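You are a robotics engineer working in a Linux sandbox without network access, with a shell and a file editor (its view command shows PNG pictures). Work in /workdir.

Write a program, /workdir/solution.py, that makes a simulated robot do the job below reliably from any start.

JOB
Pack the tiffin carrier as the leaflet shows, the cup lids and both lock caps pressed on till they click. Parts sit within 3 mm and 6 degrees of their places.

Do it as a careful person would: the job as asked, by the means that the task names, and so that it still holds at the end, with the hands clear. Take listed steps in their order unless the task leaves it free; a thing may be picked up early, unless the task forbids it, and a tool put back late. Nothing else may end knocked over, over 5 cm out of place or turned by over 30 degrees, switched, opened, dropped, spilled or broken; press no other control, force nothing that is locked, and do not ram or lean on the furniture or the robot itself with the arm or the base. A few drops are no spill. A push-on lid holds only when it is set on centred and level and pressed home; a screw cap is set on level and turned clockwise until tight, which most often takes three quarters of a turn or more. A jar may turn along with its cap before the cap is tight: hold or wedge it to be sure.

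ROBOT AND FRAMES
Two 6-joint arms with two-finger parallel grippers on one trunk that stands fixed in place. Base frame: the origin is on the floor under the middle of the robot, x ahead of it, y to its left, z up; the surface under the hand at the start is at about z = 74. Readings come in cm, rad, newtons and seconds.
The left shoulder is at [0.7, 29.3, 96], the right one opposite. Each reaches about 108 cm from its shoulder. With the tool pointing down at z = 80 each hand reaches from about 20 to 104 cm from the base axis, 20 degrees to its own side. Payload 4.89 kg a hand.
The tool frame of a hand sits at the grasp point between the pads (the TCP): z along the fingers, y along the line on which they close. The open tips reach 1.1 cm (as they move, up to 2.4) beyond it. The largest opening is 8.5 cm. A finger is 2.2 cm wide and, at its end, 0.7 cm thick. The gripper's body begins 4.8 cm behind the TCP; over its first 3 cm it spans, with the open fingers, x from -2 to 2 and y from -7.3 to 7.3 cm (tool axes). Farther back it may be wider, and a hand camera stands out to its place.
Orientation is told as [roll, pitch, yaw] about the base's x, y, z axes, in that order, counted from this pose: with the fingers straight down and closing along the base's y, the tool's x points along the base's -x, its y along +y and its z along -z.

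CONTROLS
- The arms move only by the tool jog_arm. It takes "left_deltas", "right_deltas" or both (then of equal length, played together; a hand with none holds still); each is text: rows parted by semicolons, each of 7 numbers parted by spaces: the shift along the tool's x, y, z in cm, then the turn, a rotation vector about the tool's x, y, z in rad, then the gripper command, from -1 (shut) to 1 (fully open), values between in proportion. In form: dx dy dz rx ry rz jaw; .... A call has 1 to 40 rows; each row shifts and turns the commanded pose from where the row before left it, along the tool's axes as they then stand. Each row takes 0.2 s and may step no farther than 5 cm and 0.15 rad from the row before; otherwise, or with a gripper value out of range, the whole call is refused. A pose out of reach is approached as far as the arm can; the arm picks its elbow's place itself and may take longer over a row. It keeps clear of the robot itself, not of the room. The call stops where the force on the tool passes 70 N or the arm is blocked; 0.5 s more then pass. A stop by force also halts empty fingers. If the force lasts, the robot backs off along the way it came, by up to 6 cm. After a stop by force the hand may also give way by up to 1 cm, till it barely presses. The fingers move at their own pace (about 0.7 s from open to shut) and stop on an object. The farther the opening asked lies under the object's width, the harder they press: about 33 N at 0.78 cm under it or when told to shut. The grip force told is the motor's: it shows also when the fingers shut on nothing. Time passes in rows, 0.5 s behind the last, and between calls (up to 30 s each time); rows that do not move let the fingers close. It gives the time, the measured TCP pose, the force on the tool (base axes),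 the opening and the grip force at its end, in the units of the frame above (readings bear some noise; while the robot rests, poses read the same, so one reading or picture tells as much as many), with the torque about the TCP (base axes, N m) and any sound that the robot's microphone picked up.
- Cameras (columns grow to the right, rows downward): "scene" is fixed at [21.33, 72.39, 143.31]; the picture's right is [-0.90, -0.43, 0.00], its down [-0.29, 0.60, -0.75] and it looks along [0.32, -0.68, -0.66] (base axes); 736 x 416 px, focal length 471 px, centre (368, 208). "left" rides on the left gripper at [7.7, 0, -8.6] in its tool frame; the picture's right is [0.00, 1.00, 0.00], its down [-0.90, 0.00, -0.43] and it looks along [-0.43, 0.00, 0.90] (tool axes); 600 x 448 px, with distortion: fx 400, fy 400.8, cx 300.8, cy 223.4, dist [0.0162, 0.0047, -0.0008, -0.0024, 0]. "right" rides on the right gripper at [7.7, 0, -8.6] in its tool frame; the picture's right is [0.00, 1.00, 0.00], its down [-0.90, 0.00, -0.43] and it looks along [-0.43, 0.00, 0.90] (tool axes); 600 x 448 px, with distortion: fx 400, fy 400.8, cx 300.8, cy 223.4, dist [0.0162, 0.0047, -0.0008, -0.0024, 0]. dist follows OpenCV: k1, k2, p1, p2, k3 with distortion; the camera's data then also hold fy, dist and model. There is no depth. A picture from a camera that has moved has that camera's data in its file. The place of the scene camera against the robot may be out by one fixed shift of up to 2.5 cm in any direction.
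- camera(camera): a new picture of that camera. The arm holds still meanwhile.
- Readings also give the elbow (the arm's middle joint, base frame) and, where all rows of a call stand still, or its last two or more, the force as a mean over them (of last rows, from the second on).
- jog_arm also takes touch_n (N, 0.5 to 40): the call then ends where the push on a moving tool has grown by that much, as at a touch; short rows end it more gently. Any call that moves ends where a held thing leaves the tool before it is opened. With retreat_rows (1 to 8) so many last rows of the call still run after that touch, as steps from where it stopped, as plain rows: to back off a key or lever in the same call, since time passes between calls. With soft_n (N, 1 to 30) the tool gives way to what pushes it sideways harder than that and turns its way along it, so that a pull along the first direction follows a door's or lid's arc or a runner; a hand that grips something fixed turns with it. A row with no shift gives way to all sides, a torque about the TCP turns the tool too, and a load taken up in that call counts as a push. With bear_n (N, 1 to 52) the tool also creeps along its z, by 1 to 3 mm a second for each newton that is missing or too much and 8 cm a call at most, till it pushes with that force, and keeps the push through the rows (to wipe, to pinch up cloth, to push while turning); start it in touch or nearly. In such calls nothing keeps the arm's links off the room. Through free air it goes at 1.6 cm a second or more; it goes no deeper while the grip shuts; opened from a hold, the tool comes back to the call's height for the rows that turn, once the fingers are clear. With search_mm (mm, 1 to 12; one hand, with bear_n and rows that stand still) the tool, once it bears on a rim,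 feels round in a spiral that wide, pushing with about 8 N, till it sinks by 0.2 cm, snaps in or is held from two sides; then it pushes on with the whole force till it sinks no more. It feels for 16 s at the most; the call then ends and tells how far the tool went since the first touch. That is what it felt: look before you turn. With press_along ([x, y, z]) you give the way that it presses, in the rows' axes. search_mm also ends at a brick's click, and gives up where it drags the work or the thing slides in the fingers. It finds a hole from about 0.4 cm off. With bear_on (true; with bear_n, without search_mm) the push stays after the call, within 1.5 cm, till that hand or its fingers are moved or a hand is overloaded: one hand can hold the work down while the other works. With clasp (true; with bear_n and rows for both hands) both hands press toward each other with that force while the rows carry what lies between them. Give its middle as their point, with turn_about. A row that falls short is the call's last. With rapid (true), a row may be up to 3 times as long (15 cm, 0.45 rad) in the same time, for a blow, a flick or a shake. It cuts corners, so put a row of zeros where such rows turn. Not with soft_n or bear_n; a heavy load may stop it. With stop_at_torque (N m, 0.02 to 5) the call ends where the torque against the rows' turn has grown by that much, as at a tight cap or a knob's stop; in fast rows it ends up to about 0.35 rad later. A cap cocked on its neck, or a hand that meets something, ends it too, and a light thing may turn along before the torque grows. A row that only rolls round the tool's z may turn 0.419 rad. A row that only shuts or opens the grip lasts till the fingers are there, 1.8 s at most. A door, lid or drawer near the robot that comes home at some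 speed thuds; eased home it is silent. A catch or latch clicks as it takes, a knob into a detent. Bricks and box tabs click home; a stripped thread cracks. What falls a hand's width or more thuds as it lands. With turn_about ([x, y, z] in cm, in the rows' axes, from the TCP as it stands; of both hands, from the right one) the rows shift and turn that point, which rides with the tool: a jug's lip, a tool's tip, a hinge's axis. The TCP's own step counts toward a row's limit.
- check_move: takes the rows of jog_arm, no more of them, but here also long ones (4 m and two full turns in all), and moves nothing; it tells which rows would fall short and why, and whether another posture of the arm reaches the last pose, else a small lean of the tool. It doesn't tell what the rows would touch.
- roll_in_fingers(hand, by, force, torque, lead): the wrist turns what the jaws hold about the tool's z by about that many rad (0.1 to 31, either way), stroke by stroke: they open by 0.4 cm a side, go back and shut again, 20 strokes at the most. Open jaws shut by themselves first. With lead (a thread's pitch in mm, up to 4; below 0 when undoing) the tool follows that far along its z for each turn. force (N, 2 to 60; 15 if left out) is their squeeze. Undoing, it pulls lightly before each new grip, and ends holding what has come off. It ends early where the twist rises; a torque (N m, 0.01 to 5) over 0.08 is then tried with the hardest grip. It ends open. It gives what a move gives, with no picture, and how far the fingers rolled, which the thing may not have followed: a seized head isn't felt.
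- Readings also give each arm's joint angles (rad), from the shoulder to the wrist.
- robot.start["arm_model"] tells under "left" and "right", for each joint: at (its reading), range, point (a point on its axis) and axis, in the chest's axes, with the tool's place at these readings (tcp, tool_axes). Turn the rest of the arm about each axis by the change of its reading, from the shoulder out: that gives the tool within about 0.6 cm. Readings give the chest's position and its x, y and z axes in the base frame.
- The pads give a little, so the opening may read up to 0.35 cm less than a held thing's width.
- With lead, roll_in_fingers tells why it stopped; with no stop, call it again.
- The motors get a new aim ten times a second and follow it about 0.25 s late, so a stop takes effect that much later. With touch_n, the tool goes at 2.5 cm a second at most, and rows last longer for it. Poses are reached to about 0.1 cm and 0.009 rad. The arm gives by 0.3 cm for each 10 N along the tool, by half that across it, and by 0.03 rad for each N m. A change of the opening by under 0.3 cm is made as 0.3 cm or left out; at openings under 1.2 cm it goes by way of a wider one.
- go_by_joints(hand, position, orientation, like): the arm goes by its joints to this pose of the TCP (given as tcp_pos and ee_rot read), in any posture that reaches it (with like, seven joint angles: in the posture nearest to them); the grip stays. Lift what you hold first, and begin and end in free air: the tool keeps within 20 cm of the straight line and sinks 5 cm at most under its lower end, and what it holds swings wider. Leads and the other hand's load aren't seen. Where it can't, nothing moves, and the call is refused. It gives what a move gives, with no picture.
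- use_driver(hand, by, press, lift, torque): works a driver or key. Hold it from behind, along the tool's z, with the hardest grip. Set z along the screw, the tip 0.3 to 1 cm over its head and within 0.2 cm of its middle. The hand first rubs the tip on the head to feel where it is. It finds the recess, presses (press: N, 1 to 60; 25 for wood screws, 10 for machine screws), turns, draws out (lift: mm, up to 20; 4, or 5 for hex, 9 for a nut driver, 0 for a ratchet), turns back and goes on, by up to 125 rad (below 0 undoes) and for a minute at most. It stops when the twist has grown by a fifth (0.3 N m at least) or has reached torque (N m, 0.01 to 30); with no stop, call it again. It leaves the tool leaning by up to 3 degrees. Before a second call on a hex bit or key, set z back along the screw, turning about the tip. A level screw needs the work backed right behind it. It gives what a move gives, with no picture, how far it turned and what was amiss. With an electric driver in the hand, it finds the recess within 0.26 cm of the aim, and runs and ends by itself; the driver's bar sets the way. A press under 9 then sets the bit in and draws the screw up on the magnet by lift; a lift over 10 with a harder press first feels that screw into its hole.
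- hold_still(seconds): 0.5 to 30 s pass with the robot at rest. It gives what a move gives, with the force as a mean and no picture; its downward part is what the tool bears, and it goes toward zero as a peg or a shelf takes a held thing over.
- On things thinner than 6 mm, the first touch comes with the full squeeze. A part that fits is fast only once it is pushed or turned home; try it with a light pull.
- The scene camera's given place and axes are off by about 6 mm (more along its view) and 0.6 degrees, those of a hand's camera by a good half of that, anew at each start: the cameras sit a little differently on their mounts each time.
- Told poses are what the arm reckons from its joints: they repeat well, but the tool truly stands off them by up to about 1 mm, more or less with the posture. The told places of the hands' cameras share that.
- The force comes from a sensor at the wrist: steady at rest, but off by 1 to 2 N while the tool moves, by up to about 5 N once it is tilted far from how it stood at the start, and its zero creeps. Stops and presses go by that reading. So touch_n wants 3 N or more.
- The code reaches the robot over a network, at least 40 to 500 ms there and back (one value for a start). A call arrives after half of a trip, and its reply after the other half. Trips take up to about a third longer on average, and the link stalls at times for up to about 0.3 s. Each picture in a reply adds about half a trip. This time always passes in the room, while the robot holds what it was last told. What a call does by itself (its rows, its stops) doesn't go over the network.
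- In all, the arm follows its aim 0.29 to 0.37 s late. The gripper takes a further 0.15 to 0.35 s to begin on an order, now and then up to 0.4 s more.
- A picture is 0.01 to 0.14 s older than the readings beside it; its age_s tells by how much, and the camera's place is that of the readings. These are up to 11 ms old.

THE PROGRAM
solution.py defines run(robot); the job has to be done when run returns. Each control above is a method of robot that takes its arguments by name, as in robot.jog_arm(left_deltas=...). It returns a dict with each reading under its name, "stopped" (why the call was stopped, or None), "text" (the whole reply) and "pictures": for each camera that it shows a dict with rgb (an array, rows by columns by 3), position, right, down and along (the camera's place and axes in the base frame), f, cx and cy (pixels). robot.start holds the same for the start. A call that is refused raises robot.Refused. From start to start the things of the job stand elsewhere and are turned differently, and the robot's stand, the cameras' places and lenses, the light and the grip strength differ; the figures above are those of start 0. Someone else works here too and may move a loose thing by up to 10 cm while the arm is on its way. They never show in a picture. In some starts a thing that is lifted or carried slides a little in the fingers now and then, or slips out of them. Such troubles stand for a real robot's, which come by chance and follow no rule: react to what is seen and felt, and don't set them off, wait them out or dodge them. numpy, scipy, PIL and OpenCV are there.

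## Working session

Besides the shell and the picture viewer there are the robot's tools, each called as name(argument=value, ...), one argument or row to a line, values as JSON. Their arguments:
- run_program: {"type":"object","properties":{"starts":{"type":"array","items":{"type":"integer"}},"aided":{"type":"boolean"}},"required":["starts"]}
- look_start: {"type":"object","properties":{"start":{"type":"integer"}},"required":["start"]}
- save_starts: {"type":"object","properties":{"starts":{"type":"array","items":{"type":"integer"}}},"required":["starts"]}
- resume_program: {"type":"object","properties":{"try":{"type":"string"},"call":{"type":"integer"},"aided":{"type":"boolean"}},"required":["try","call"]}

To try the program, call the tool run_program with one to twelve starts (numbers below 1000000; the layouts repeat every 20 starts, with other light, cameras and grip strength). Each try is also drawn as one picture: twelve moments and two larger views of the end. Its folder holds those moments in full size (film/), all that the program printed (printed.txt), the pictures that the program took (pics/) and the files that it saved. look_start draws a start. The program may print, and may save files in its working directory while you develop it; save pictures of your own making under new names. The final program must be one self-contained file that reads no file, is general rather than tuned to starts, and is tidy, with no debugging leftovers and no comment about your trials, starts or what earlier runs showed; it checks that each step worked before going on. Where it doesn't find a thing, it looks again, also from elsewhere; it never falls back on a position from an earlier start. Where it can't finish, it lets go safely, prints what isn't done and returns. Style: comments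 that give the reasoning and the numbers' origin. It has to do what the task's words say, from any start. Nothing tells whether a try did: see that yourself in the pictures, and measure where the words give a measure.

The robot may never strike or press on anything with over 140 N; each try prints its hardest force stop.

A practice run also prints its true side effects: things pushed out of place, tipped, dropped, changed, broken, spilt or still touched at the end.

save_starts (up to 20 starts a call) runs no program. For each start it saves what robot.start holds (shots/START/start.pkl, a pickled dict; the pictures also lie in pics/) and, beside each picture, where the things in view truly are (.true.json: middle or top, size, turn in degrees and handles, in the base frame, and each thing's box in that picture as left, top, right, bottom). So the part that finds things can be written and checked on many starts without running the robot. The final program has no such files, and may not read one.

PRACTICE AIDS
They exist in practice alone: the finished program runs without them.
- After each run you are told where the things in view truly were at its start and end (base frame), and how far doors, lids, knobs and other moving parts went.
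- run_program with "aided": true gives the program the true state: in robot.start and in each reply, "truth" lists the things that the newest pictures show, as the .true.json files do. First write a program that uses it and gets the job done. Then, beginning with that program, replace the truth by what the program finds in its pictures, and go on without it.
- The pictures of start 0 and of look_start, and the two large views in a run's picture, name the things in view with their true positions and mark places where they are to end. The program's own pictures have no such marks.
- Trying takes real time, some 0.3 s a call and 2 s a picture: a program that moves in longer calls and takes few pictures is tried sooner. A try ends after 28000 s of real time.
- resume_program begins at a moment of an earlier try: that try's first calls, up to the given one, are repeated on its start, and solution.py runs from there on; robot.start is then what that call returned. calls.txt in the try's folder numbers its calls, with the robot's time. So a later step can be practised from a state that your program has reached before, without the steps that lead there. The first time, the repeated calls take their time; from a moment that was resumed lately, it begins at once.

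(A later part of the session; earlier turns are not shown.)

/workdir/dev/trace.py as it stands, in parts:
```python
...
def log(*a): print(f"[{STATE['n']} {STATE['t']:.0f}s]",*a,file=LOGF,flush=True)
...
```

run_program(
  starts=[0,1,2,5,8,13],
  aided=true,
)

```text
start 0: the program ran to its end; ended at 1182 s after 483 calls; force stops 0; side effects: none; picture: runs/013_start0/film.png
truly, at the start (base frame, cm): tiffin frame middle [69.5, -9.5, 84.4], turned -90.0 degrees; green tiffin tier middle [75.8, 35.0, 77.6], turned -22.0 degrees; cream tiffin tier middle [73.5, 9.0, 77.6], turned 0.0 degrees; pink tiffin tier middle [73.5, -28.0, 77.6], turned 0.0 degrees; dhal cup middle [60.5, 30.0, 76.5], turned -90.0 degrees; dhal cup middle [60.5, 21.5, 76.5], turned -90.0 degrees; roti parcel middle [57.5, 7.3, 76.6], turned 105.0 degrees; roti parcel middle [58.1, 43.8, 75.6], turned -123.0 degrees; vadai fritter middle [47.4, -25.7, 75.1], turned -90.0 degrees; vadai fritter middle [48.3, -41.0, 75.6], turned 12.0 degrees; vadai fritter middle [54.8, -25.1, 76.1], turned 36.0 degrees; vadai fritter middle [56.0, -40.7, 76.1], turned 155.0 degrees; tiffin cover middle [74.5, -45.3, 76.6], turned -90.0 degrees; tiffin handle middle [54.5, -9.5, 78.8], turned -90.0 degrees; orange cup lid middle [53.3, 30.0, 75.8], turned -90.0 degrees; orange cup lid middle [53.3, 21.0, 75.8], turned -90.0 degrees
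truly, at the end (base frame, cm): tiffin frame middle [69.5, -9.5, 84.4], turned -90.0 degrees; green tiffin tier middle [69.5, -9.6, 78.9], turned -90.0 degrees; cream tiffin tier middle [69.4, -9.6, 83.6], turned 90.0 degrees; pink tiffin tier middle [73.2, -27.7, 77.6], turned -1.0 degrees; roti parcel middle [72.1, -9.5, 83.1], turned 90.0 degrees; roti parcel middle [66.9, -9.6, 83.1], turned 90.0 degrees; vadai fritter middle [47.4, -25.7, 75.1], turned -90.0 degrees; vadai fritter middle [48.3, -41.0, 75.6], turned 12.0 degrees; vadai fritter middle [54.8, -25.1, 76.1], turned 36.0 degrees; vadai fritter middle [56.0, -40.7, 76.1], turned 155.0 degrees; tiffin cover middle [74.5, -45.3, 76.6], turned -90.0 degrees; tiffin handle middle [54.5, -9.5, 78.8], turned -90.0 degrees; brass lock cap middle [60.8, -52.5, 75.8], turned 117.0 degrees; brass lock cap middle [63.9, -43.3, 75.8], turned 128.0 degrees
Trying again: the cup lid does not sit right.
Trying again: the carrier is not seen under the hand.
Trying again: the carrier is not seen under the hand.
Trying again: the carrier is not seen under the hand.
Trying again: the carrier is not seen under the hand.
Trying again: the carrier is not seen under the hand.
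Trying again: the carrier is not seen under the hand.
Trying again: the carrier is not seen under the hand.
Trying again: the carrier is not seen under the hand.
Giving up: the pink tier could not be packed. Not packed: pink tier, vadai, vadai, vadai, vadai, cover, handle, lock cap, lock cap.

start 1: the program ran to its end; ended at 1605 s after 617 calls; force stops 0; side effects: none; picture: runs/013_start1/film.png
truly, at the start (base frame, cm): tiffin frame middle [69.5, -4.5, 84.4], turned -90.0 degrees; green tiffin tier middle [80.8, 37.7, 77.6], turned -51.0 degrees; cream tiffin tier middle [72.2, 15.2, 77.6], turned 96.0 degrees; pink tiffin tier middle [73.5, -23.0, 77.6], turned 0.0 degrees; dhal cup middle [57.7, 38.9, 76.5], turned -170.0 degrees; dhal cup middle [52.8, 10.5, 76.5], turned 168.0 degrees; roti parcel middle [52.3, 21.7, 76.6], turned -180.0 degrees; roti parcel middle [60.7, 14.0, 76.6], turned -90.0 degrees; vadai fritter middle [56.3, -45.7, 76.1], turned -61.0 degrees; vadai fritter middle [58.7, -30.0, 76.1], turned -88.0 degrees; vadai fritter middle [60.2, -20.5, 76.1], turned -90.0 degrees; vadai fritter middle [82.5, -11.3, 76.1], turned -109.0 degrees; tiffin cover middle [74.5, -40.3, 76.6], turned -90.0 degrees; tiffin handle middle [54.5, -4.5, 78.8], turned -90.0 degrees; orange cup lid middle [49.3, 38.2, 75.4], turned -41.0 degrees; orange cup lid middle [52.9, 28.6, 75.8], turned 84.0 degrees
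truly, at the end (base frame, cm): tiffin frame middle [69.5, -4.5, 84.4], turned -90.0 degrees; green tiffin tier middle [69.6, -4.5, 78.9], turned -90.0 degrees; cream tiffin tier middle [69.6, -4.5, 83.6], turned -90.0 degrees; pink tiffin tier middle [73.0, -22.0, 77.6], turned 2.0 degrees; roti parcel middle [72.0, -4.3, 83.1], turned 91.0 degrees; roti parcel middle [67.0, -4.5, 83.1], turned -90.0 degrees; vadai fritter middle [56.3, -45.7, 76.1], turned -61.0 degrees; vadai fritter middle [58.7, -30.0, 76.1], turned -88.0 degrees; vadai fritter middle [60.2, -20.5, 76.1], turned -90.0 degrees; vadai fritter middle [82.5, -11.3, 76.1], turned -109.0 degrees; tiffin cover middle [74.5, -40.3, 76.6], turned -90.0 degrees; tiffin handle middle [54.5, -4.5, 78.8], turned -90.0 degrees; brass lock cap middle [49.7, -42.7, 75.8], turned 26.0 degrees; brass lock cap middle [50.5, -37.9, 75.8], turned -36.0 degrees
Trying again: the dhal cup does not go into its place.
Trying again: the dhal cup does not go into its place.
Trying again: the dhal cup does not go into its place.
Trying again: the carrier is not seen under the hand.
Trying again: the carrier is not seen under the hand.
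Trying again: the carrier is not seen under the hand.
Trying again: the pink tier slipped out of the fingers.
Trying again: the pink tier was not where it was expected.
Trying again: the carrier is not seen under the hand.
Trying again: the carrier is not seen under the hand.
Trying again: the carrier is not seen under the hand.
Giving up: the pink tier could not be packed. Not packed: pink tier, vadai, vadai, vadai, vadai, cover, handle, lock cap, lock cap.

start 2: the program ran to its end; ended at 1598 s after 628 calls; force stops 0; side effects: none; picture: runs/013_start2/film.png
truly, at the start (base frame, cm): tiffin frame middle [82.5, -7.8, 84.4], turned 173.0 degrees; green tiffin tier middle [90.2, 35.2, 77.5], turned -89.0 degrees; cream tiffin tier middle [88.5, 9.0, 77.6], turned 0.0 degrees; pink tiffin tier middle [88.5, -28.0, 77.6], turned 0.0 degrees; dhal cup middle [76.6, 33.3, 76.5], turned 26.0 degrees; dhal cup middle [77.2, 21.0, 76.5], turned 116.0 degrees; roti parcel middle [66.7, 6.0, 76.6], turned 57.0 degrees; roti parcel middle [75.7, 9.0, 76.6], turned -90.0 degrees; vadai fritter middle [68.0, -25.5, 76.1], turned -90.0 degrees; vadai fritter middle [73.9, -25.8, 76.1], turned 89.0 degrees; vadai fritter middle [96.7, -48.2, 76.1], turned -55.0 degrees; vadai fritter middle [67.9, -49.5, 76.1], turned 77.0 degrees; tiffin cover middle [84.7, -44.4, 76.6], turned 90.0 degrees; tiffin handle middle [69.5, -9.5, 78.8], turned -90.0 degrees; orange cup lid middle [64.3, 39.3, 74.8], turned 166.0 degrees; orange cup lid middle [68.0, 24.0, 75.8], turned 170.0 degrees
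truly, at the end (base frame, cm): tiffin frame middle [82.5, -7.7, 84.4], turned 174.0 degrees; green tiffin tier middle [82.4, -7.7, 78.9], turned 174.0 degrees; cream tiffin tier middle [82.4, -7.7, 83.6], turned -6.0 degrees; pink tiffin tier middle [82.4, -7.8, 88.3], turned -6.0 degrees; vadai fritter middle [84.8, -5.9, 87.7], turned -56.0 degrees; vadai fritter middle [71.4, 11.9, 76.1], turned 113.0 degrees; vadai fritter middle [96.7, -48.2, 76.1], turned -55.0 degrees; vadai fritter middle [67.9, -49.5, 76.1], turned 77.0 degrees; tiffin cover middle [84.7, -44.4, 76.6], turned 90.0 degrees; tiffin handle middle [69.5, -9.5, 78.8], turned -90.0 degrees; brass lock cap middle [62.1, -37.9, 74.8], turned 163.0 degrees; brass lock cap middle [63.1, -24.0, 74.8], turned 93.0 degrees
Trying again: the dhal cup slipped out of the fingers.
Trying again: the dhal cup does not go into its place.
Trying again: the dhal cup does not go into its place.
Trying again: the cream tier slipped out of the fingers.
Trying again: the roti parcel does not sit right.
Trying again: the vadai does not sit right.
Trying again: no hand can bring the vadai to its place.
Trying again: the vadai does not sit right.
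Trying again: no hand can bring the vadai to its place.
Trying again: no hand can bring the vadai to its place.
Trying again: no hand can bring the vadai to its place.
Trying again: no hand can bring the vadai to its place.
Giving up: the vadai could not be packed. Not packed: vadai, vadai, vadai, vadai, cover, handle, lock cap, lock cap.

start 5: the program ran to its end; ended at 2206 s after 796 calls; force stops 0; side effects: none; picture: runs/013_start5/film.png
truly, at the start (base frame, cm): tiffin frame middle [70.0, 3.5, 84.4], turned -89.0 degrees; green tiffin tier middle [78.1, 45.7, 77.6], turned -85.0 degrees; cream tiffin tier middle [73.6, 22.1, 77.6], turned 1.0 degrees; pink tiffin tier middle [74.5, -14.9, 77.6], turned 1.0 degrees; dhal cup middle [48.2, 43.5, 76.3], turned -5.0 degrees; dhal cup middle [51.7, 21.1, 76.5], turned 141.0 degrees; roti parcel middle [48.8, 11.2, 76.3], turned 83.0 degrees; roti parcel middle [60.9, 23.1, 76.6], turned -92.0 degrees; vadai fritter middle [53.1, -14.1, 76.1], turned -162.0 degrees; vadai fritter middle [50.9, -28.8, 76.1], turned 103.0 degrees; vadai fritter middle [61.1, -12.7, 76.1], turned -89.0 degrees; vadai fritter middle [61.4, -25.0, 76.1], turned -73.0 degrees; tiffin cover middle [75.9, -32.2, 76.6], turned -89.0 degrees; tiffin handle middle [55.0, 3.1, 78.8], turned -89.0 degrees; orange cup lid middle [65.5, 34.6, 75.8], turned 93.0 degrees; orange cup lid middle [49.8, 31.6, 75.8], turned -168.0 degrees
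truly, at the end (base frame, cm): tiffin frame middle [70.5, 3.9, 84.4], turned -94.0 degrees; green tiffin tier middle [70.6, 3.8, 78.9], turned 86.0 degrees; cream tiffin tier middle [70.5, 3.8, 83.6], turned -94.0 degrees; pink tiffin tier middle [70.4, 3.8, 88.3], turned -94.0 degrees; vadai fritter middle [53.1, -14.1, 76.1], turned -162.0 degrees; vadai fritter middle [67.4, 1.3, 87.3], turned 145.0 degrees; vadai fritter middle [73.0, 6.1, 87.3], turned -110.0 degrees; vadai fritter middle [72.7, 1.2, 87.3], turned -130.0 degrees; tiffin cover middle [75.9, -32.2, 76.6], turned -89.0 degrees; tiffin handle middle [55.0, 3.1, 78.8], turned -89.0 degrees; brass lock cap middle [50.3, -5.4, 75.8], turned 71.0 degrees; brass lock cap middle [57.4, -39.4, 75.8], turned 111.0 degrees
Trying again: the carrier is not seen under the hand.
Trying again: the cream tier does not go into its place.
Trying again: the cream tier does not go into its place.
Trying again: the cream tier does not go into its place.
Trying again: the carrier is not seen under the hand.
Trying again: the carrier is not seen under the hand.
Trying again: the carrier is not seen under the hand.
Trying again: the carrier is not seen under the hand.
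Trying again: the carrier is not seen under the hand.
Trying again: the carrier is not seen under the hand.
Trying again: the carrier is not seen under the hand.
Trying again: the vadai slipped out of the fingers.
Trying again: the vadai does not sit right.
Trying again: no hand can bring the vadai to its place.
Trying again: no hand can bring the vadai to its place.
Trying again: no hand can bring the vadai to its place.
Trying again: no hand can bring the vadai to its place.
Trying again: no hand can bring the vadai to its place.
Trying again: no hand can bring the vadai to its place.
Trying again: no hand can bring the vadai to its place.
Giving up: the vadai could not be packed. Not packed: vadai, vadai, cover, handle, lock cap, lock cap.

start 8: the program ran to its end; ended at 1287 s after 474 calls; force stops 0; side effects: none; picture: runs/013_start8/film.png
truly, at the start (base frame, cm): tiffin frame middle [79.5, -9.5, 84.4], turned -90.0 degrees; green tiffin tier middle [92.6, 25.9, 77.6], turned 179.0 degrees; cream tiffin tier middle [83.5, 9.0, 77.6], turned 0.0 degrees; pink tiffin tier middle [83.5, -28.0, 77.6], turned 0.0 degrees; dhal cup middle [81.1, 41.9, 75.5], turned -30.0 degrees; dhal cup middle [72.7, 28.2, 76.5], turned 63.0 degrees; roti parcel middle [64.4, 18.3, 76.6], turned -10.0 degrees; roti parcel middle [70.7, 9.0, 76.6], turned -90.0 degrees; vadai fritter middle [58.1, -46.0, 75.6], turned 179.0 degrees; vadai fritter middle [69.9, -40.4, 76.1], turned 149.0 degrees; vadai fritter middle [57.8, -13.3, 75.5], turned 38.0 degrees; vadai fritter middle [70.2, -33.0, 76.1], turned -90.0 degrees; tiffin cover middle [83.1, -46.1, 76.6], turned -162.0 degrees; tiffin handle middle [64.5, -9.5, 78.8], turned -90.0 degrees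; orange cup lid middle [61.8, 36.7, 75.3], turned -171.0 degrees; orange cup lid middle [63.3, 26.9, 75.8], turned 180.0 degrees
truly, at the end (base frame, cm): tiffin frame middle [79.5, -9.5, 84.4], turned -90.0 degrees; green tiffin tier middle [79.5, -9.6, 78.9], turned 90.0 degrees; cream tiffin tier middle [79.5, -9.6, 83.6], turned 91.0 degrees; pink tiffin tier middle [79.5, -9.5, 88.3], turned -89.0 degrees; roti parcel middle [77.0, -9.6, 83.1], turned -90.0 degrees; vadai fritter middle [76.6, -6.8, 87.3], turned 132.0 degrees; vadai fritter middle [81.8, -7.0, 87.3], turned -156.0 degrees; vadai fritter middle [82.0, -11.9, 87.3], turned -20.0 degrees; vadai fritter middle [76.9, -12.2, 87.3], turned -31.0 degrees; tiffin cover middle [83.1, -46.1, 76.6], turned -162.0 degrees; tiffin handle middle [64.5, -9.5, 78.8], turned -90.0 degrees; brass lock cap middle [60.1, -51.9, 75.8], turned -52.0 degrees; brass lock cap middle [71.2, -49.4, 75.8], turned -62.0 degrees
Trying again: the vadai slipped out of the fingers.
Trying again: the vadai does not sit right.
Trying again: the vadai slipped out of the fingers.
Trying again: the vadai does not sit right.
Trying again: no hand can bring the vadai to its place.
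Trying again: no hand can bring the vadai to its place.
Trying again: no hand can bring the vadai to its place.
Trying again: no hand can bring the vadai to its place.
Trying again: no hand can bring the vadai to its place.
Trying again: no hand can bring the vadai to its place.
Trying again: no hand can bring the vadai to its place.
Giving up: the vadai could not be packed. Not packed: vadai, cover, handle, lock cap, lock cap.

start 13: the program ran to its end; ended at 1105 s after 410 calls; force stops 0; side effects: tf vadai3 broken; picture: runs/013_start13/film.png
truly, at the start (base frame, cm): tiffin frame middle [79.5, 5.5, 84.4], turned -90.0 degrees; green tiffin tier middle [83.5, 41.0, 77.6], turned 0.0 degrees; cream tiffin tier middle [83.5, 24.0, 77.6], turned 0.0 degrees; pink tiffin tier middle [83.5, -13.0, 77.6], turned 0.0 degrees; dhal cup middle [70.5, 45.0, 76.5], turned -90.0 degrees; dhal cup middle [71.8, 54.9, 75.5], turned 47.0 degrees; roti parcel middle [57.6, 26.2, 76.1], turned 92.0 degrees; roti parcel middle [70.7, 24.0, 76.6], turned -90.0 degrees; vadai fritter middle [70.1, -22.9, 76.1], turned -86.0 degrees; vadai fritter middle [70.0, -8.1, 76.1], turned 65.0 degrees; vadai fritter middle [58.7, 13.8, 75.7], turned -92.0 degrees; vadai fritter middle [62.0, -24.1, 76.1], turned -74.0 degrees; tiffin cover middle [84.5, -30.3, 76.6], turned -90.0 degrees; tiffin handle middle [64.5, 5.5, 78.8], turned -90.0 degrees; orange cup lid middle [63.2, 51.8, 75.3], turned 97.0 degrees; orange cup lid middle [63.4, 40.5, 75.8], turned 0.0 degrees
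truly, at the end (base frame, cm): tiffin frame middle [73.6, 5.5, 84.4], turned -90.0 degrees; green tiffin tier middle [73.8, 5.4, 78.9], turned -90.0 degrees; cream tiffin tier middle [73.8, 5.5, 83.6], turned -90.0 degrees; pink tiffin tier middle [73.7, 5.4, 88.3], turned 90.0 degrees; vadai fritter middle [76.1, 3.0, 87.3], turned -127.0 degrees; vadai fritter middle [70.9, 2.7, 87.3], turned 175.0 degrees; vadai fritter middle [58.7, 13.8, 75.7], turned -92.0 degrees; vadai fritter middle [62.0, -24.0, 76.1], turned -74.0 degrees; tiffin cover middle [84.5, -30.3, 76.6], turned -90.0 degrees; tiffin handle middle [64.5, 5.5, 78.8], turned -90.0 degrees; brass lock cap middle [60.3, -3.1, 75.8], turned 110.0 degrees
Trying again: the fingers did not get hold of the vadai.
Trying again: the vadai is no longer under the hand.
Trying again: the vadai does not sit right.
Trying again: no hand can bring the vadai to its place.
Trying again: no hand can bring the vadai to its place.
Trying again: no hand can bring the vadai to its place.
Trying again: no hand can bring the vadai to its place.
Trying again: no hand can bring the vadai to its place.
Giving up: the vadai could not be packed. Not packed: vadai, vadai, vadai, cover, handle, lock cap, lock cap.
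```

```bash
cd /workdir; head -c 9000 runs/013_start0/log.txt | cut -c1-210
```

```text
[51 114s] ATTEMPT green tier [0.  0.  1.3]
[51 114s]   find_carrier
[55 128s]   carrier True sc 0.94 shown 1.00 d [0.02 0.09 0.1 ] 0.1 err[-0.12 -0.02 -0.03] tilt 1/0 dyaw -0.0
[59 136s]   measure green tier [75.73 35.05 77.45] sc 0.94 tilt 9 err[-0.07  0.05 -0.15] tilt 9/9 dyaw 0.3
[59 136s]  carry left cost 1.3 g0.0 pick 0.9/2.64 put 0.4/2.64 lean 9,1 to [69.45 -9.42 76.22]
[66 153s]   picked w 0.44 gf 30.4
[68 160s]   hold [-0.05 -0.09  0.16][ 0.5 -0.1 -0.1] sc 0.88 was err[0.09 0.07 0.06] tilt 1/1 dyaw 0.2 now err[ 0.    0.01 -0.1 ] tilt 1/1 dyaw 0.3
[68 160s]   carrier True sc 0.94 shown 0.47 d [ 0.02  0.   -0.  ] -0.1 err[-0.1  -0.01 -0.03] tilt 1/0 dyaw -0.1
[70 170s]    jog {'touch_n': 4.0} stopped in row 38 (left hand): the force on the tool changed by as much as was asked; the  None tcp [62.7, -9.51, 81.73] F [-0.4, 0.8, -2.2] w 0.44
[70 170s]    left 0.86
[73 178s]   hold [-0.   -0.    0.01][ 0.  -0.1  0. ] sc 0.88 was err[-0.04  0.03 -0.14] tilt 1/1 dyaw -0.2 now err[-0.04  0.03 -0.15] tilt 1/1 dyaw -0.2
[73 178s]   carrier True sc 0.95 shown 0.49 d [-0.03 -0.   -0.  ] -0.1 err[-0.13 -0.02 -0.03] tilt 1/0 dyaw -0.2
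[75 188s]    jog {'touch_n': 4.0} stopped in row 40 (left hand): the force on the tool changed by as much as was asked; the  None tcp [62.67, -9.49, 81.21] F [-0.6, -0.2, -2.2] w 0.44
[75 188s]    left 0.35
[82 201s]   measure green tier [69.35 -9.49 78.82] sc 0.90 tilt 0 err[-0.05  0.01 -0.08] tilt 0/0 dyaw -0.1
[82 201s]   sits True [-0.04  0.07 -0.  ]
[82 201s] ATTEMPT dhal cup [ 0.   -3.29  1.8 ]
[86 210s]   measure dhal cup [60.45 21.55 76.44] sc 0.98 tilt 0 err[-0.05  0.05 -0.06] tilt 0/0
[86 210s]  carry left cost 3.0 g0.0 pick 0.0/6.40 put 2.9/6.40 lean 0,1 to [72.62 -9.52 76.75]
[93 227s]   picked w 4.97 gf 17.0
[95 234s]   hold [ 0.08 -0.   -0.06][ 0.  -0.2 -0. ] sc 0.75 was err[ 0.07  0.09 -0.07] tilt 1/1 now err[-0.01  0.09 -0.01] tilt 1/1
[95 234s]   carrier True sc 0.91 shown 0.87 d [ 0.03  0.04 -0.  ] 0.2 err[-0.2  -0.06 -0.03] tilt 1/0 dyaw -0.0
[97 238s]   hold [ 0.03 -0.   -0.03][ 0.   0.3 -0. ] sc 0.83 was err[-0.08  0.04 -0.06] tilt 1/0 now err[-0.11  0.04 -0.03] tilt 0/0
[97 238s]   carrier True sc 0.86 shown 0.65 d [-0.01  0.02 -0.  ] -0.0 err[-0.21 -0.03 -0.03] tilt 1/0 dyaw -0.0
[99 243s]    jog {'touch_n': 4.0} stopped in row 17 (left hand): the force on the tool changed by as much as was asked; the  None tcp [72.84, -9.47, 80.31] F [-0.4, -0.2, 1.0] w 4.97
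[99 243s]    left 0.38
[106 256s]   measure dhal cup [72.75 -9.48 78.24] sc 0.93 tilt 0 err[-0.05  0.02 -0.06] tilt 0/0
[106 256s]   carrier True sc 0.73 shown 1.00 d [ 0.03 -0.02 -0.03] 0.1 err[-0.18 -0.05 -0.05] tilt 1/0 dyaw 0.1
[106 256s]   sits True [-0.   -0.09  0.01]
[106 256s] ATTEMPT dhal cup [0.   3.29 1.8 ]
[110 267s]   measure dhal cup [60.42 30.05 76.4 ] sc 0.97 tilt 0 err[-0.08  0.05 -0.1 ] tilt 0/0
[110 267s]  carry left cost 2.5 g0.0 pick 0.0/6.40 put 2.5/6.40 lean 0,1 to [66.09 -9.47 76.67]
[117 281s]   picked w 4.97 gf 17.3
[119 288s]   hold [ 0.12 -0.   -0.02][ 0.  -0.1 -0. ] sc 0.86 was err[ 0.12  0.05 -0.04] tilt 1/1 now err[-0.01  0.05 -0.02] tilt 1/1
[119 288s]   carrier True sc 0.90 shown 0.80 d [ 0.05 -0.01 -0.  ] 0.1 err[-0.14 -0.06 -0.05] tilt 1/0 dyaw 0.2
[121 292s]   hold [ 0.04 -0.   -0.03][ 0.   0.2 -0. ] sc 0.83 was err[-0.03  0.1   0.01] tilt 1/1 now err[-0.06  0.1   0.04] tilt 1/1
[121 292s]   carrier True sc 0.83 shown 0.78 d [ 0.01  0.02 -0.  ] 0.2 err[-0.13 -0.04 -0.05] tilt 1/0 dyaw 0.3
[123 297s]    jog {'touch_n': 4.0} stopped in row 16 (left hand): the force on the tool changed by as much as was asked; the  None tcp [66.28, -9.54, 80.37] F [-0.4, 0.2, 1.1] w 4.97
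[123 297s]    left 0.47
[131 324s]   measure dhal cup [66.13 -9.56 78.27] sc 0.90 tilt 0 err[-0.07  0.04 -0.03] tilt 0/0
[131 324s]   carrier True sc 0.84 shown 0.84 d [-0.02 -0.05 -0.01] -0.4 err[-0.16 -0.09 -0.07] tilt 1/0 dyaw -0.0
[131 324s]   sits True [-0.04 -0.03  0.12]
[131 324s] ATTEMPT cup lid [ 0.   -3.29  3.8 ]
[135 336s]   measure cup lid [53.21 30.04 75.75] sc 0.94 tilt 0 err[-0.09  0.04 -0.05] tilt 0/0
[135 336s]  carry left cost 3.6 g0.0 pick 0.6/7.20 put 3.0/7.20 lean 0,1 to [72.77 -9.53 78.71]
[142 351s]   picked w 5.8 gf 19.5
[144 359s]   hold [-0.01  0.    0.07][-0.   0.4 -0. ] sc 0.83 was err[-0.02  0.06  0.03] tilt 1/1 now err[-0.    0.07 -0.04] tilt 1/1
[144 359s]   carrier True sc 0.95 shown 0.78 d [0.01 0.06 0.  ] 0.0 err[-0.15 -0.03 -0.07] tilt 1/0 dyaw -0.0
[146 362s]   hold [-0.01  0.    0.02][-0.  -0.4 -0. ] sc 0.70 was err[-0.05  0.11 -0.05] tilt 1/1 now err[-0.04  0.11 -0.06] tilt 1/1
[146 362s]   carrier True sc 0.82 shown 0.64 d [-0.01 -0.01  0.  ] 0.1 err[-0.15 -0.04 -0.07] tilt 1/0 dyaw 0.0
[148 368s]    jog {'touch_n': 4.0} stopped in row 17 (left hand): the force on the tool changed by as much as was asked; the  None tcp [72.83, -9.56, 81.15] F [-0.6, 0.1, 1.2] w 5.8
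[148 368s]    left 0.40
[155 381s]   measure cup lid [72.83 -9.52 79.51] sc 0.91 tilt 7 err[ 0.03  0.08 -0.19] tilt 7/0
[155 381s]   carrier True sc 0.87 shown 1.00 d [-0.01 -0.    0.03] -0.1 err[-0.16 -0.04 -0.04] tilt 1/0 dyaw -0.1
[155 381s]   sits False [-0.03 -0.16 -0.03]
[155 381s]   ! attempt the cup lid does not sit right
[155 381s] ATTEMPT cup lid [ 0.   -3.29  3.8 ]
[160 398s]   measure cup lid [72.79 -9.72 79.56] sc 0.90 tilt 0 err[-0.01 -0.12 -0.14] tilt 0/0
[160 398s]   carrier True sc 0.89 shown 0.81 d [-0.05 -0.17  0.09] -0.2 err[-0.21 -0.21  0.05] tilt 1/0 dyaw -0.3
[160 398s]   sits True [-0.05 -0.17 -0.06]
[160 398s]   press
[164 409s]    jog {'touch_n': 4.0} stopped in row 7 (right hand): the force on the tool changed by as much as was asked; the  None tcp [72.87, -9.68, 82.85] F [-0.5, 0.4, 1.3] w 1.95
[164 409s]    left 0.80
[165 411s]    jog {'bear_n': 14} None None tcp [72.9, -9.65, 82.8] F [-2.6, -0.4, 13.6] w 1.95
[166 413s]    jog {'bear_n': 24} None snap tcp [72.9, -9.61, 82.7] F [-4.7, -1.9, 23.4] w 2.0
[171 420s] ATTEMPT cup lid [0.   3.29 3.8 ]
[176 435s]   measure cup lid [53.23 21.1  75.72] sc 0.95 tilt 0 err[-0.07  0.1  -0.08] tilt 0/0
[176 435s]  carry left cost 3.3 g0.0 pick 0.7/7.20 put 2.6/6.70 lean 0,1 to [66.08 -9.65 78.77]
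[183 449s]   picked w 5.72 gf 18.8
[185 455s]   hold [-0.02  0.03  0.12][ 0.3 -1.   0. ] sc 0.90 was err[ 0.01  0.03 -0.05] tilt 1/1 now err[ 0.03  0.06 -0.17] tilt 2/1
[185 455s]   carrier True sc 0.81 shown 0.74 d [ 0.12  0.17 -0.  ] 0.5 err[-0.09 -0.04  0.05] tilt 1/0 dyaw 0.2
[187 458s]   hold [-0.    0.   -0.02][-0.  -0.9 -0. ] sc 0.85 was err[-0.02  0.07 -0.17] tilt 1/1 now err[-0.02  0.07 -0.15] tilt 1/1
[187 458s]   carrier True sc 0.64 shown 0.81 d [-0.04 -0.02 -0.  ] 0.2 err[-0.13 -0.06  0.05] tilt 1/0 dyaw 0.4
[189 463s]    jog {'touch_n': 4.0} stopped in row 16 (left hand): the force on the tool changed by as much as was asked; the  None tcp [66.21, -9.67, 81.16] F [-0.4, -0.3, 0.6] w 5.72
[189 463s]    left 0.32
[197 491s]   measure cup lid [66.06 -9.59 79.52] sc 0.87 tilt 0 err[-0.04  0.11 -0.18] tilt 0/0
[197 491s]   carrier True sc 0.92 shown 0.81 d [ 0.02 -0.   -0.13] -0.3 err[-0.11 -0.06 -0.08] tilt 1/0 dyaw 0.1
[197 491s]   sits True [-0.08  0.08  0.08]
[197 491s]   press
[201 505s]    jog {'touch_n': 4.0} stopped in row 6 (left hand): the force on the tool changed by as much as was asked; the c None tcp [66.16, -9.61, 82.88] F [-0.3, -0.6, 1.3] w 1.95
[201 505s]    left 0.79
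[202 507s]    jog {'bear_n': 14} None None tcp [66.22, -9.63, 82.8] F [-1.8, 1.1, 13.6] w 1.95
[203 509s]    jog {'bear_n': 24} None snap tcp [66.23, -9.64, 82.72] F [-4.1, 2.5, 23.4] w 2.0
[208 516s] ATTEMPT cream tier [0. 0. 6.]
[212 524s]   measure cream tier [73.46  9.08 77.52] sc 0.96 tilt 0 err[-0.04  0.08 -0.08] tilt 0/0 dyaw -0.2
[212 524s]  carry left cost 0.9 g0.0 pick 0.1/2.64 put 0.8/2.64 lean 0,1 to [69.42 -9.52 80.87]
[219 540s]   picked w 0.44 gf 30.3
[221 547s]   hold [-0.03  0.01  0.25][-0.3 -0.4  0.3] sc 0.88 was err[0.01 0.04 0.04] tilt 1/1 dyaw 0.3 now err[-0.01  0.07 -0.21] tilt 1/1 dyaw 0.0
[221 547s]   carrier True sc 0.79 shown 0.38 d [ 0.07 -0.03  0.  ] 0.2 err[-0.04 -0.09 -0.08] tilt 1/0 dyaw 0.2
[223 556s]    jog {'touch_n': 4.0} stopped in row 33 (left hand): the force on the tool changed by as much as was asked; the  None tcp [62.69, -9.53, 85.96] F [0.2, 0.4, -1.6] w 0.44
[223 556s]    left 0.32
[230 568s]   measure cream tier [69.34 -9.53 83.56] sc 0.93 tilt 0 err[-0.06  0.07 -0.04] tilt 0/0 dyaw 0.0
[230 568s]   sits True [0.06 0.12 0.09]
[230 568s] ATTEMPT roti parcel [ 0.  -2.5  6.5]
[234 577s]   measure roti parcel [57.45  7.37 76.56] sc 0.90 tilt 0 err[-0.05  0.07 -0.04] tilt 0/0 dyaw -0.3
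[234 577s]  carry left cost 3.6 g0.0 pick 0.4/5.35 put 3.3/4.85 lean 0,1 to [71.79 -9.59 81.74]
[241 593s]   picked w 4.0 gf 19.7
[243 599s]   hold [-0.09 -0.01  0.19][0.1 0.4 0.7] sc 0.79 was err[0.   0.05 0.04] tilt 1/1 dyaw 0.2 now err[-0.01 -0.04 -0.15] tilt 1/1 dyaw -0.5
[243 599s]   carrier True sc 0.89 shown 0.49 d [0.09 0.16 0.  ] -0.3 err[-0.14  0.02 -0
```

```bash
cd /workdir; cat > lg.sh <<'EOF'
#!/bin/sh
# lg.sh run start from to
awk -v a=$3 -v b=$4 '{n=substr($1,2)+0} n>=a && n<=b' /workdir/runs/$1_start$2/log.txt | sed -e 's/the force on the tool changed by as much as was asked; the *c* *o*/touch /' -e "s/jog {'touch_n': 4.0} stopped in //" -e 's/ hand)//' -e 's/  */ /g' -e 's/\[ /[/g' -e 's/ \]/]/g' -e 's/ None tcp/ tcp/' -e 's/the commanded pose is now the measured one//' | cut -c1-${5:-170}
EOF
chmod +x lg.sh; ./lg.sh 013 0 243 330; for s in 1 2 5 8 13; do echo "== $s"; grep -n "  ! attempt\|left the tool" runs/013_start$s/log.txt | sed 's/^[0-9]*://; s/  ! attempt//; s/ jog {} stopped in//; s/the held thing left the tool.*tcp/LEFT/' | cut -c1-100 | grep -v "no hand can" | tr '\n' ';'; echo; done
```

```text
[243 599s] hold [-0.09 -0.01 0.19][0.1 0.4 0.7] sc 0.79 was err[0. 0.05 0.04] tilt 1/1 dyaw 0.2 now err[-0.01 -0.04 -0.15] tilt 1/1 dyaw -0.5
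[243 599s] carrier True sc 0.89 shown 0.49 d [0.09 0.16 0.] -0.3 err[-0.14 0.02 -0.08] tilt 1/0 dyaw -0.1
[245 602s] hold [-0. 0. 0.][-0. 0. 0.] sc 0.73 was err[-0.04 -0.03 -0.16] tilt 1/1 dyaw -1.0 now err[-0.04 -0.03 -0.17] tilt 1/1 dyaw -1.0
[245 602s] carrier True sc 0.77 shown 0.44 d [-0.01 0. 0.] -0.0 err[-0.15 0.02 -0.08] tilt 1/0 dyaw -0.1
[254 619s] measure roti parcel [71.98 -9.37 83.] sc 0.81 tilt 0 err[-0.02 0.03 -0.1] tilt 0/0 dyaw -0.9
[254 619s] carrier True sc 0.79 shown 1.00 d [0.02 -0.04 0.07] -0.2 err[-0.14 -0.01 -0.01] tilt 1/0 dyaw -0.3
[254 619s] sits True [0.14 -0.11 -0.07]
[254 619s] ATTEMPT roti parcel [0. 2.5 6.5]
[258 629s] measure roti parcel [58.06 43.83 75.52] sc 0.91 tilt 0 err[-0.04 0.03 -0.08] tilt 0/0 dyaw -0.6
[258 629s] carry left cost 4.4 g0.0 pick 0.3/5.35 put 4.2/4.85 lean 0,1 to [66.89 -9.47 81.77]
[265 646s] picked w 4.0 gf 18.8
[268 657s] hold [-0.03 0. 0.08][-0. -0.1 -0.] sc 0.66 was err[0.03 0.04 -0.01] tilt 1/1 dyaw -0.2 now err[0.03 0.01 -0.1] tilt 1/1 dyaw -0.2
[268 657s] carrier True sc 0.87 shown 0.55 d [0. 0.02 -0.] 0.0 err[-0.13 0.01 -0.01] tilt 1/0 dyaw -0.3
[270 660s] hold [-0. 0.03 0.01][0.1 -0.1 0.4] sc 0.77 was err[-0.03 0.03 -0.06] tilt 1/1 dyaw -0.2 now err[-0.01 0.03 -0.07] tilt 1/1 dyaw -0.7
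[270 660s] carrier True sc 0.85 shown 0.53 d [-0.01 -0.03 -0.] 0.1 err[-0.14 -0.02 -0.01] tilt 1/0 dyaw -0.1
[279 677s] measure roti parcel [66.91 -9.45 83.] sc 0.88 tilt 0 err[0.01 0.05 -0.1] tilt 0/0 dyaw 0.2
[279 677s] carrier True sc 0.73 shown 1.00 d [0.01 -0.01 -0.02] 0.1 err[-0.13 -0.04 -0.03] tilt 1/0 dyaw -0.1
[279 677s] sits True [0.06 -0.04 0.]
[279 677s] ATTEMPT pink tier [0. 0. 10.7]
[279 677s] find_carrier
[284 693s] carrier True sc 0.87 shown 1.00 d [-0.07 -0.19 0.07] 0.0 err[-0.2 -0.22 0.03] tilt 1/0 dyaw -0.1
[288 701s] measure pink tier [73.38 -28.09 77.65] sc 0.91 tilt 0 err[-0.12 -0.09 0.05] tilt 0/0 dyaw -0.4
[288 701s] carry right cost 0.6 g0.0 pick 0.0/2.64 put 0.5/2.64 lean 0,1 to [69.29 -9.74 85.68]
[295 717s] picked w 0.44 gf 30.4
[297 725s] hold [-0.07 -0.07 0.09][0.5 0.1 0.7] sc 0.85 was err[-0.16 -0.14 0.05] tilt 1/1 dyaw 0.7 now err[-0.1 -0.07 -0.04] tilt 1/1 dyaw -0.0
[297 725s] carrier False sc 0.57 shown 0.36 d [0. 0. 0.] 0.0 err[-0.2 -0.22 0.03] tilt 1/0 dyaw -0.1
[297 725s] put_down
[299 733s] hold [0. -0. 0.][0. 0. 0.] sc 0.87 was err[-0.09 -0.06 -0.02] tilt 0/0 dyaw 0.0 now err[-0.1 -0.06 -0.02] tilt 0/0 dyaw 0.0
[304 744s] ! carry the carrier is not seen under the hand
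[304 744s] ! attempt the carrier is not seen under the hand
[304 744s] ATTEMPT pink tier [0. 0. 10.7]
[304 744s] find_carrier
[308 752s] carrier True sc 0.86 shown 1.00 d [0.01 0. 0.01] -0.0 err[-0.19 -0.22 0.04] tilt 1/0 dyaw -0.1
[312 760s] measure pink tier [73.36 -28.01 77.57] sc 0.91 tilt 0 err[-0.14 -0.11 -0.03] tilt 0/0 dyaw -0.5
[312 760s] carry right cost 0.6 g0.0 pick 0.0/2.64 put 0.5/2.64 lean 0,1 to [69.3 -9.73 85.69]
[319 776s] picked w 0.44 gf 31.0
[321 784s] hold [-0.1 -0.01 0.14][0.2 -0. 0.7] sc 0.82 was err[-0.18 -0.14 0.08] tilt 1/1 dyaw 0.1 now err[-0.16 -0.03 -0.06] tilt 1/1 dyaw -0.5
[321 784s] carrier True sc 0.60 shown 0.36 d [0. -0.01 -0.] -0.4 err[-0.19 -0.23 0.04] tilt 1/0 dyaw -0.5
[323 788s] row 11 (right: touch tcp [76.14, -9.72, 94.9] F [-1.4, 3.1, -2.3] w 0.44
[323 788s] left 4.54
[326 793s] hold [0.08 -0.06 -0.08][0.3 2.5 0.] sc 0.86 was err[-0.2 0.03 -0.01] tilt 1/2 dyaw -0.5 now err[-0.15 -0.05 0.07] tilt 2/2 dyaw -0.6
[326 793s] carrier True sc 0.63 shown 0.38 d [0.03 0.03 -0.] -0.5 err[-0.16 -0.2 0.04] tilt 1/0 dyaw -0.9
[328 798s] row 11 (right: touch tcp [76.13, -9.89, 94.92] F [0.3, 0.3, -2.2] w 0.44
[328 798s] left 4.71
== 1
[129 346s]  the dhal cup does not go into its place;[179 465s]  the dhal cup does not go into its place;[229 586s]  the dhal cup does not go into its place;[447 1157s]  the carrier is not seen under the hand;[471 1222s]  the carrier is not seen under the hand;[495 1289s]  the carrier is not seen under the hand;[511 1329s]    row 14 (right hand): LEFT [73.9, -25.26, 102.69] F [0.9, -0.1, 0.5] w 0.0;[514 1335s]  the pink tier slipped out of the fingers;[548 1409s]  the pink tier was not where it was expected;[568 1466s]  the carrier is not seen under the hand;[592 1532s]  the carrier is not seen under the hand;[616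 1598s]  the carrier is not seen under the hand;
== 2
[158 408s]    row 10 (right hand): LEFT [70.57, -32.58, 83.62] F [0.1, 0.4, -0.5] w 4.6;[161 414s]  the dhal cup slipped out of the fingers;[211 518s]  the dhal cup does not go into its place;[261 622s]  the dhal cup does not go into its place;[428 1031s]    row 8 (left hand): LEFT [88.0, 15.87, 101.59] F [1.0, -0.5, 0.5] w 0.0;[431 1035s]  the cream tier slipped out of the fingers;[506 1214s]  the roti parcel does not sit right;[562 1327s]  the vadai does not sit right;[611 1479s]  the vadai does not sit right;
== 5
[245 636s]  the carrier is not seen under the hand;[299 762s]  the cream tier does not go into its place;[347 879s]  the cream tier does not go into its place;[397 997s]  the cream tier does not go into its place;[429 1076s]  the carrier is not seen under the hand;[528 1326s]  the carrier is not seen under the hand;[552 1392s]  the carrier is not seen under the hand;[576 1460s]  the carrier is not seen under the hand;[600 1526s]  the carrier is not seen under the hand;[624 1593s]  the carrier is not seen under the hand;[648 1660s]  the carrier is not seen under the hand;[711 1821s]    row 1 (right hand): LEFT [61.7, -12.58, 78.06] F [-0.3, -0.3, 0.1] w 3.74;[714 1828s]  the vadai slipped out of the fingers;[766 1951s]  the vadai does not sit right;
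== 8
[344 823s]    row 30 (right hand): LEFT [77.25, -11.86, 96.35] F [-0.6, -1.2, -0.2] w 3.85;[347 828s]  the vadai slipped out of the fingers;[377 893s]  the vadai does not sit right;[388 937s]    row 1 (right hand): LEFT [81.32, -7.59, 89.36] F [-0.6, -1.1, 0.9] w 3.85;[411 993s]    row 4 (right hand): LEFT [81.68, -7.3, 96.64] F [-0.7, -0.9, -0.4] w 3.8;[414 997s]  the vadai slipped out of the fingers;[444 1059s]  the vadai does not sit right;
== 13
[352 840s]  the fingers did not get hold of the vadai;[359 854s]  the vadai is no longer under the hand;[387 920s]  the vadai does not sit right;
```

```bash
cd /workdir; echo == 1; ./lg.sh 013 1 84 112 150; ./lg.sh 013 1 230 262 150;  echo == 2; ./lg.sh 013 2 145 192 150; 
```

```text
== 1
[90 248s] picked w 4.95 gf 17.1
[92 256s] hold [0.06 0. -0.04][0. -0.4 0.] sc 0.72 was err[0.02 -0.07 -0.] tilt 1/2 now err[-0.04 -0.07 0.04] tilt 1/2
[92 256s] carrier True sc 0.89 shown 0.94 d [-0.07 0.06 -0.] 0.1 err[0.2 -0.12 -0.03] tilt 2/0 dyaw 0.1
[94 261s] hold [0.02 0. -0.01][-0. 0.4 0.] sc 0.83 was err[-0.05 -0.09 0.1] tilt 2/2 now err[-0.07 -0.09 0.11] tilt 2/2
[94 261s] carrier True sc 0.79 shown 0.72 d [-0. 0.04 0.] 0.3 err[0.2 -0.08 -0.03] tilt 2/0 dyaw 0.4
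[96 266s] row 15 (left: touch tcp [72.96, -4.46, 80.49] F [0.7, -0.1, 1.0] w 4.95
[96 266s] left 0.58
[99 272s] hold [0.01 0. -0.02][0. -0.1 0.] sc 0.83 was err[-0.04 -0.07 0.07] tilt 2/2 now err[-0.06 -0.07 0.1] tilt 2/2
[99 272s] carrier True sc 0.80 shown 0.72 d [0.01 0.02 0.] 0.1 err[0.21 -0.06 -0.03] tilt 2/0 dyaw 0.5
[101 278s] row 16 (left: touch tcp [72.99, -4.45, 80.46] F [1.4, -0.9, 0.4] w 4.95
[101 278s] left 0.57
[104 283s] hold [0. 0. -0.03][0. -0.7 0.] sc 0.84 was err[-0.07 -0. 0.12] tilt 1/1 now err[-0.07 -0. 0.14] tilt 1/1
[104 283s] carrier True sc 0.79 shown 0.71 d [0.02 -0.01 0.] -0.0 err[0.23 -0.07 -0.03] tilt 2/0 dyaw 0.5
[106 288s] row 12 (left: touch tcp [73.22, -4.44, 81.06] F [-0.1, -0.1, 0.1] w 4.95
[106 288s] left 1.19
[109 293s] hold [-0. 0. -0.01][0. -0.6 0.] sc 0.83 was err[-0.14 -0.06 0.13] tilt 1/1 now err[-0.14 -0.06 0.14] tilt 1/1
[109 293s] carrier True sc 0.80 shown 0.72 d [0.03 -0.01 0.] 0.1 err[0.25 -0.08 -0.03] tilt 2/0 dyaw 0.6
[111 300s] row 16 (left: touch tcp [72.89, -4.45, 80.44] F [0.1, -0.4, 0.5] w 4.95
[111 300s] left 0.55
[233 594s] measure dhal cup [57.82 38.79 76.48] sc 0.83 tilt 0 err[0.02 -0.11 -0.02] tilt 0/0
[233 594s] carry left cost 2.5 g0.0 pick 0.0/6.40 put 2.5/6.40 lean 0,2 to [72.84 -4.38 76.66]
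[240 610s] picked w 4.95 gf 18.7
[242 618s] hold [0.06 0. 0.03][0. -0.4 0.] sc 0.75 was err[0.01 -0.09 0.14] tilt 2/2 now err[-0.05 -0.09 0.12] tilt 1/2
[242 618s] carrier True sc 0.89 shown 0.94 d [0.03 -0.04 -0.] -0.4 err[0.24 -0.11 -0.03] tilt 2/0 dyaw 0.3
[244 622s] hold [-0.01 -0.04 0.04][2. -0.3 -0.2] sc 0.84 was err[-0.04 0.04 0.06] tilt 2/2 now err[-0.03 -0. 0.02] tilt 1/2
[244 622s] carrier True sc 0.80 shown 0.72 d [-0. 0.02 -0.] 0.2 err[0.24 -0.09 -0.03] tilt 2/0 dyaw 0.5
[246 629s] row 16 (left: touch tcp [72.98, -4.51, 80.57] F [1.0, -0.3, -0.4] w 4.88
[246 629s] left 0.51
[253 646s] measure dhal cup [72.95 -4.49 78.29] sc 0.92 tilt 0 err[-0.05 -0.09 -0.01] tilt 0/0
[253 646s] carrier True sc 0.63 shown 1.00 d [-0.01 0. 0.] -0.2 err[0.23 -0.09 -0.02] tilt 2/0 dyaw 0.3
[253 646s] sits True [-0.04 -0.06 0.13]
[253 646s] ATTEMPT dhal cup [0. 3.29 1.8]
[257 656s] measure dhal cup [52.78 10.47 76.47] sc 0.90 tilt 0 err[-0.02 -0.03 -0.03] tilt 0/0
[257 656s] carry left cost 2.5 g0.0 pick 0.0/6.40 put 2.5/6.40 lean 0,2 to [66.28 -4.45 76.8]
== 2
[146 377s] ATTEMPT dhal cup [0. 3.29 1.8]
[151 395s] measure dhal cup [70.53 -32.77 76.59] sc 0.95 tilt 0 err[-0.07 -0.17 0.09] tilt 0/0
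[151 395s] carry right cost 2.8 g0.0 pick 0.0/6.40 put 2.7/6.40 lean 0,1 to [82.02 -11.2 76.77]
[158 408s] jog {} stopped in row 10 (right: the held thing left the tool; the commanded pose is now th tcp [70.57, -32.58, 83.62] F [0.1, 0.4, -0.5] w
[158 408s] ! pick the dhal cup slipped out of the fingers
[161 414s] ! carry the dhal cup slipped out of the fingers
[161 414s] ! attempt the dhal cup slipped out of the fingers
[161 414s] ATTEMPT dhal cup [0. 3.29 1.8]
[165 420s] measure dhal cup [70.51 -32.92 76.58] sc 0.97 tilt 0 err[0.01 -0.12 0.08] tilt 0/0
[165 420s] carry right cost 2.8 g0.0 pick 0.0/6.40 put 2.7/6.40 lean 0,1 to [82.02 -11.2 76.77]
[172 434s] picked w 4.95 gf 18.0
[174 441s] hold [0.05 -0. -0.02][0. -0.1 -0.] sc 0.77 was err[-0.07 -0.08 0.14] tilt 1/1 now err[-0.07 -0.14 0.17] tilt 1/1
[174 441s] carrier True sc 0.90 shown 0.79 d [0. 0.02 0.] -0.3 err[-0.23 -0.25 0.05] tilt 1/0 dyaw -0.4
[176 444s] hold [0.02 -0. -0.02][0. 0.2 -0.] sc 0.83 was err[-0.02 -0.16 0.15] tilt 1/1 now err[-0.02 -0.18 0.17] tilt 1/1
[176 444s] carrier True sc 0.83 shown 0.77 d [0.02 0.01 -0.] -0.2 err[-0.21 -0.24 0.05] tilt 1/0 dyaw -0.6
[178 449s] row 14 (right: touch tcp [81.99, -10.87, 80.81] F [-0.3, -0.2, -0.5] w 4.95
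[178 449s] left 0.93
[181 454s] hold [-0.01 -0. -0.04][0. -1.6 0.] sc 0.81 was err[-0.06 -0.2 0.13] tilt 1/3 now err[-0.06 -0.2 0.16] tilt 2/3
[181 454s] carrier True sc 0.82 shown 0.77 d [0.03 0.09 -0.] -0.1 err[-0.18 -0.15 0.05] tilt 1/0 dyaw -0.7
[183 459s] row 14 (right: touch tcp [82.06, -10.91, 80.74] F [0.2, -0.4, 0.4] w 4.95
[183 459s] left 0.90
[186 463s] hold [-0.01 -0. -0.01][0. -0.9 0.] sc 0.80 was err[-0.03 -0.19 0.22] tilt 1/2 now err[-0.02 -0.18 0.23] tilt 2/2
[186 463s] carrier True sc 0.84 shown 0.78 d [0. 0.04 0.] 0.1 err[-0.18 -0.12 0.05] tilt 1/0 dyaw -0.5
[188 468s] row 13 (right: touch tcp [82.14, -10.83, 80.76] F [-0.1, -0.1, 0.3] w 4.95
[188 468s] left 0.97
[191 472s] hold [-0. -0. -0.][0. -0.3 0.] sc 0.79 was err[-0.06 -0.2 0.23] tilt 1/2 now err[-0.06 -0.2 0.23] tilt 1/2
[191 472s] carrier True sc 0.84 shown 0.78 d [0.04 0.05 0.] 0.1 err[-0.14 -0.07 0.05] tilt 1/0 dyaw -0.4
```

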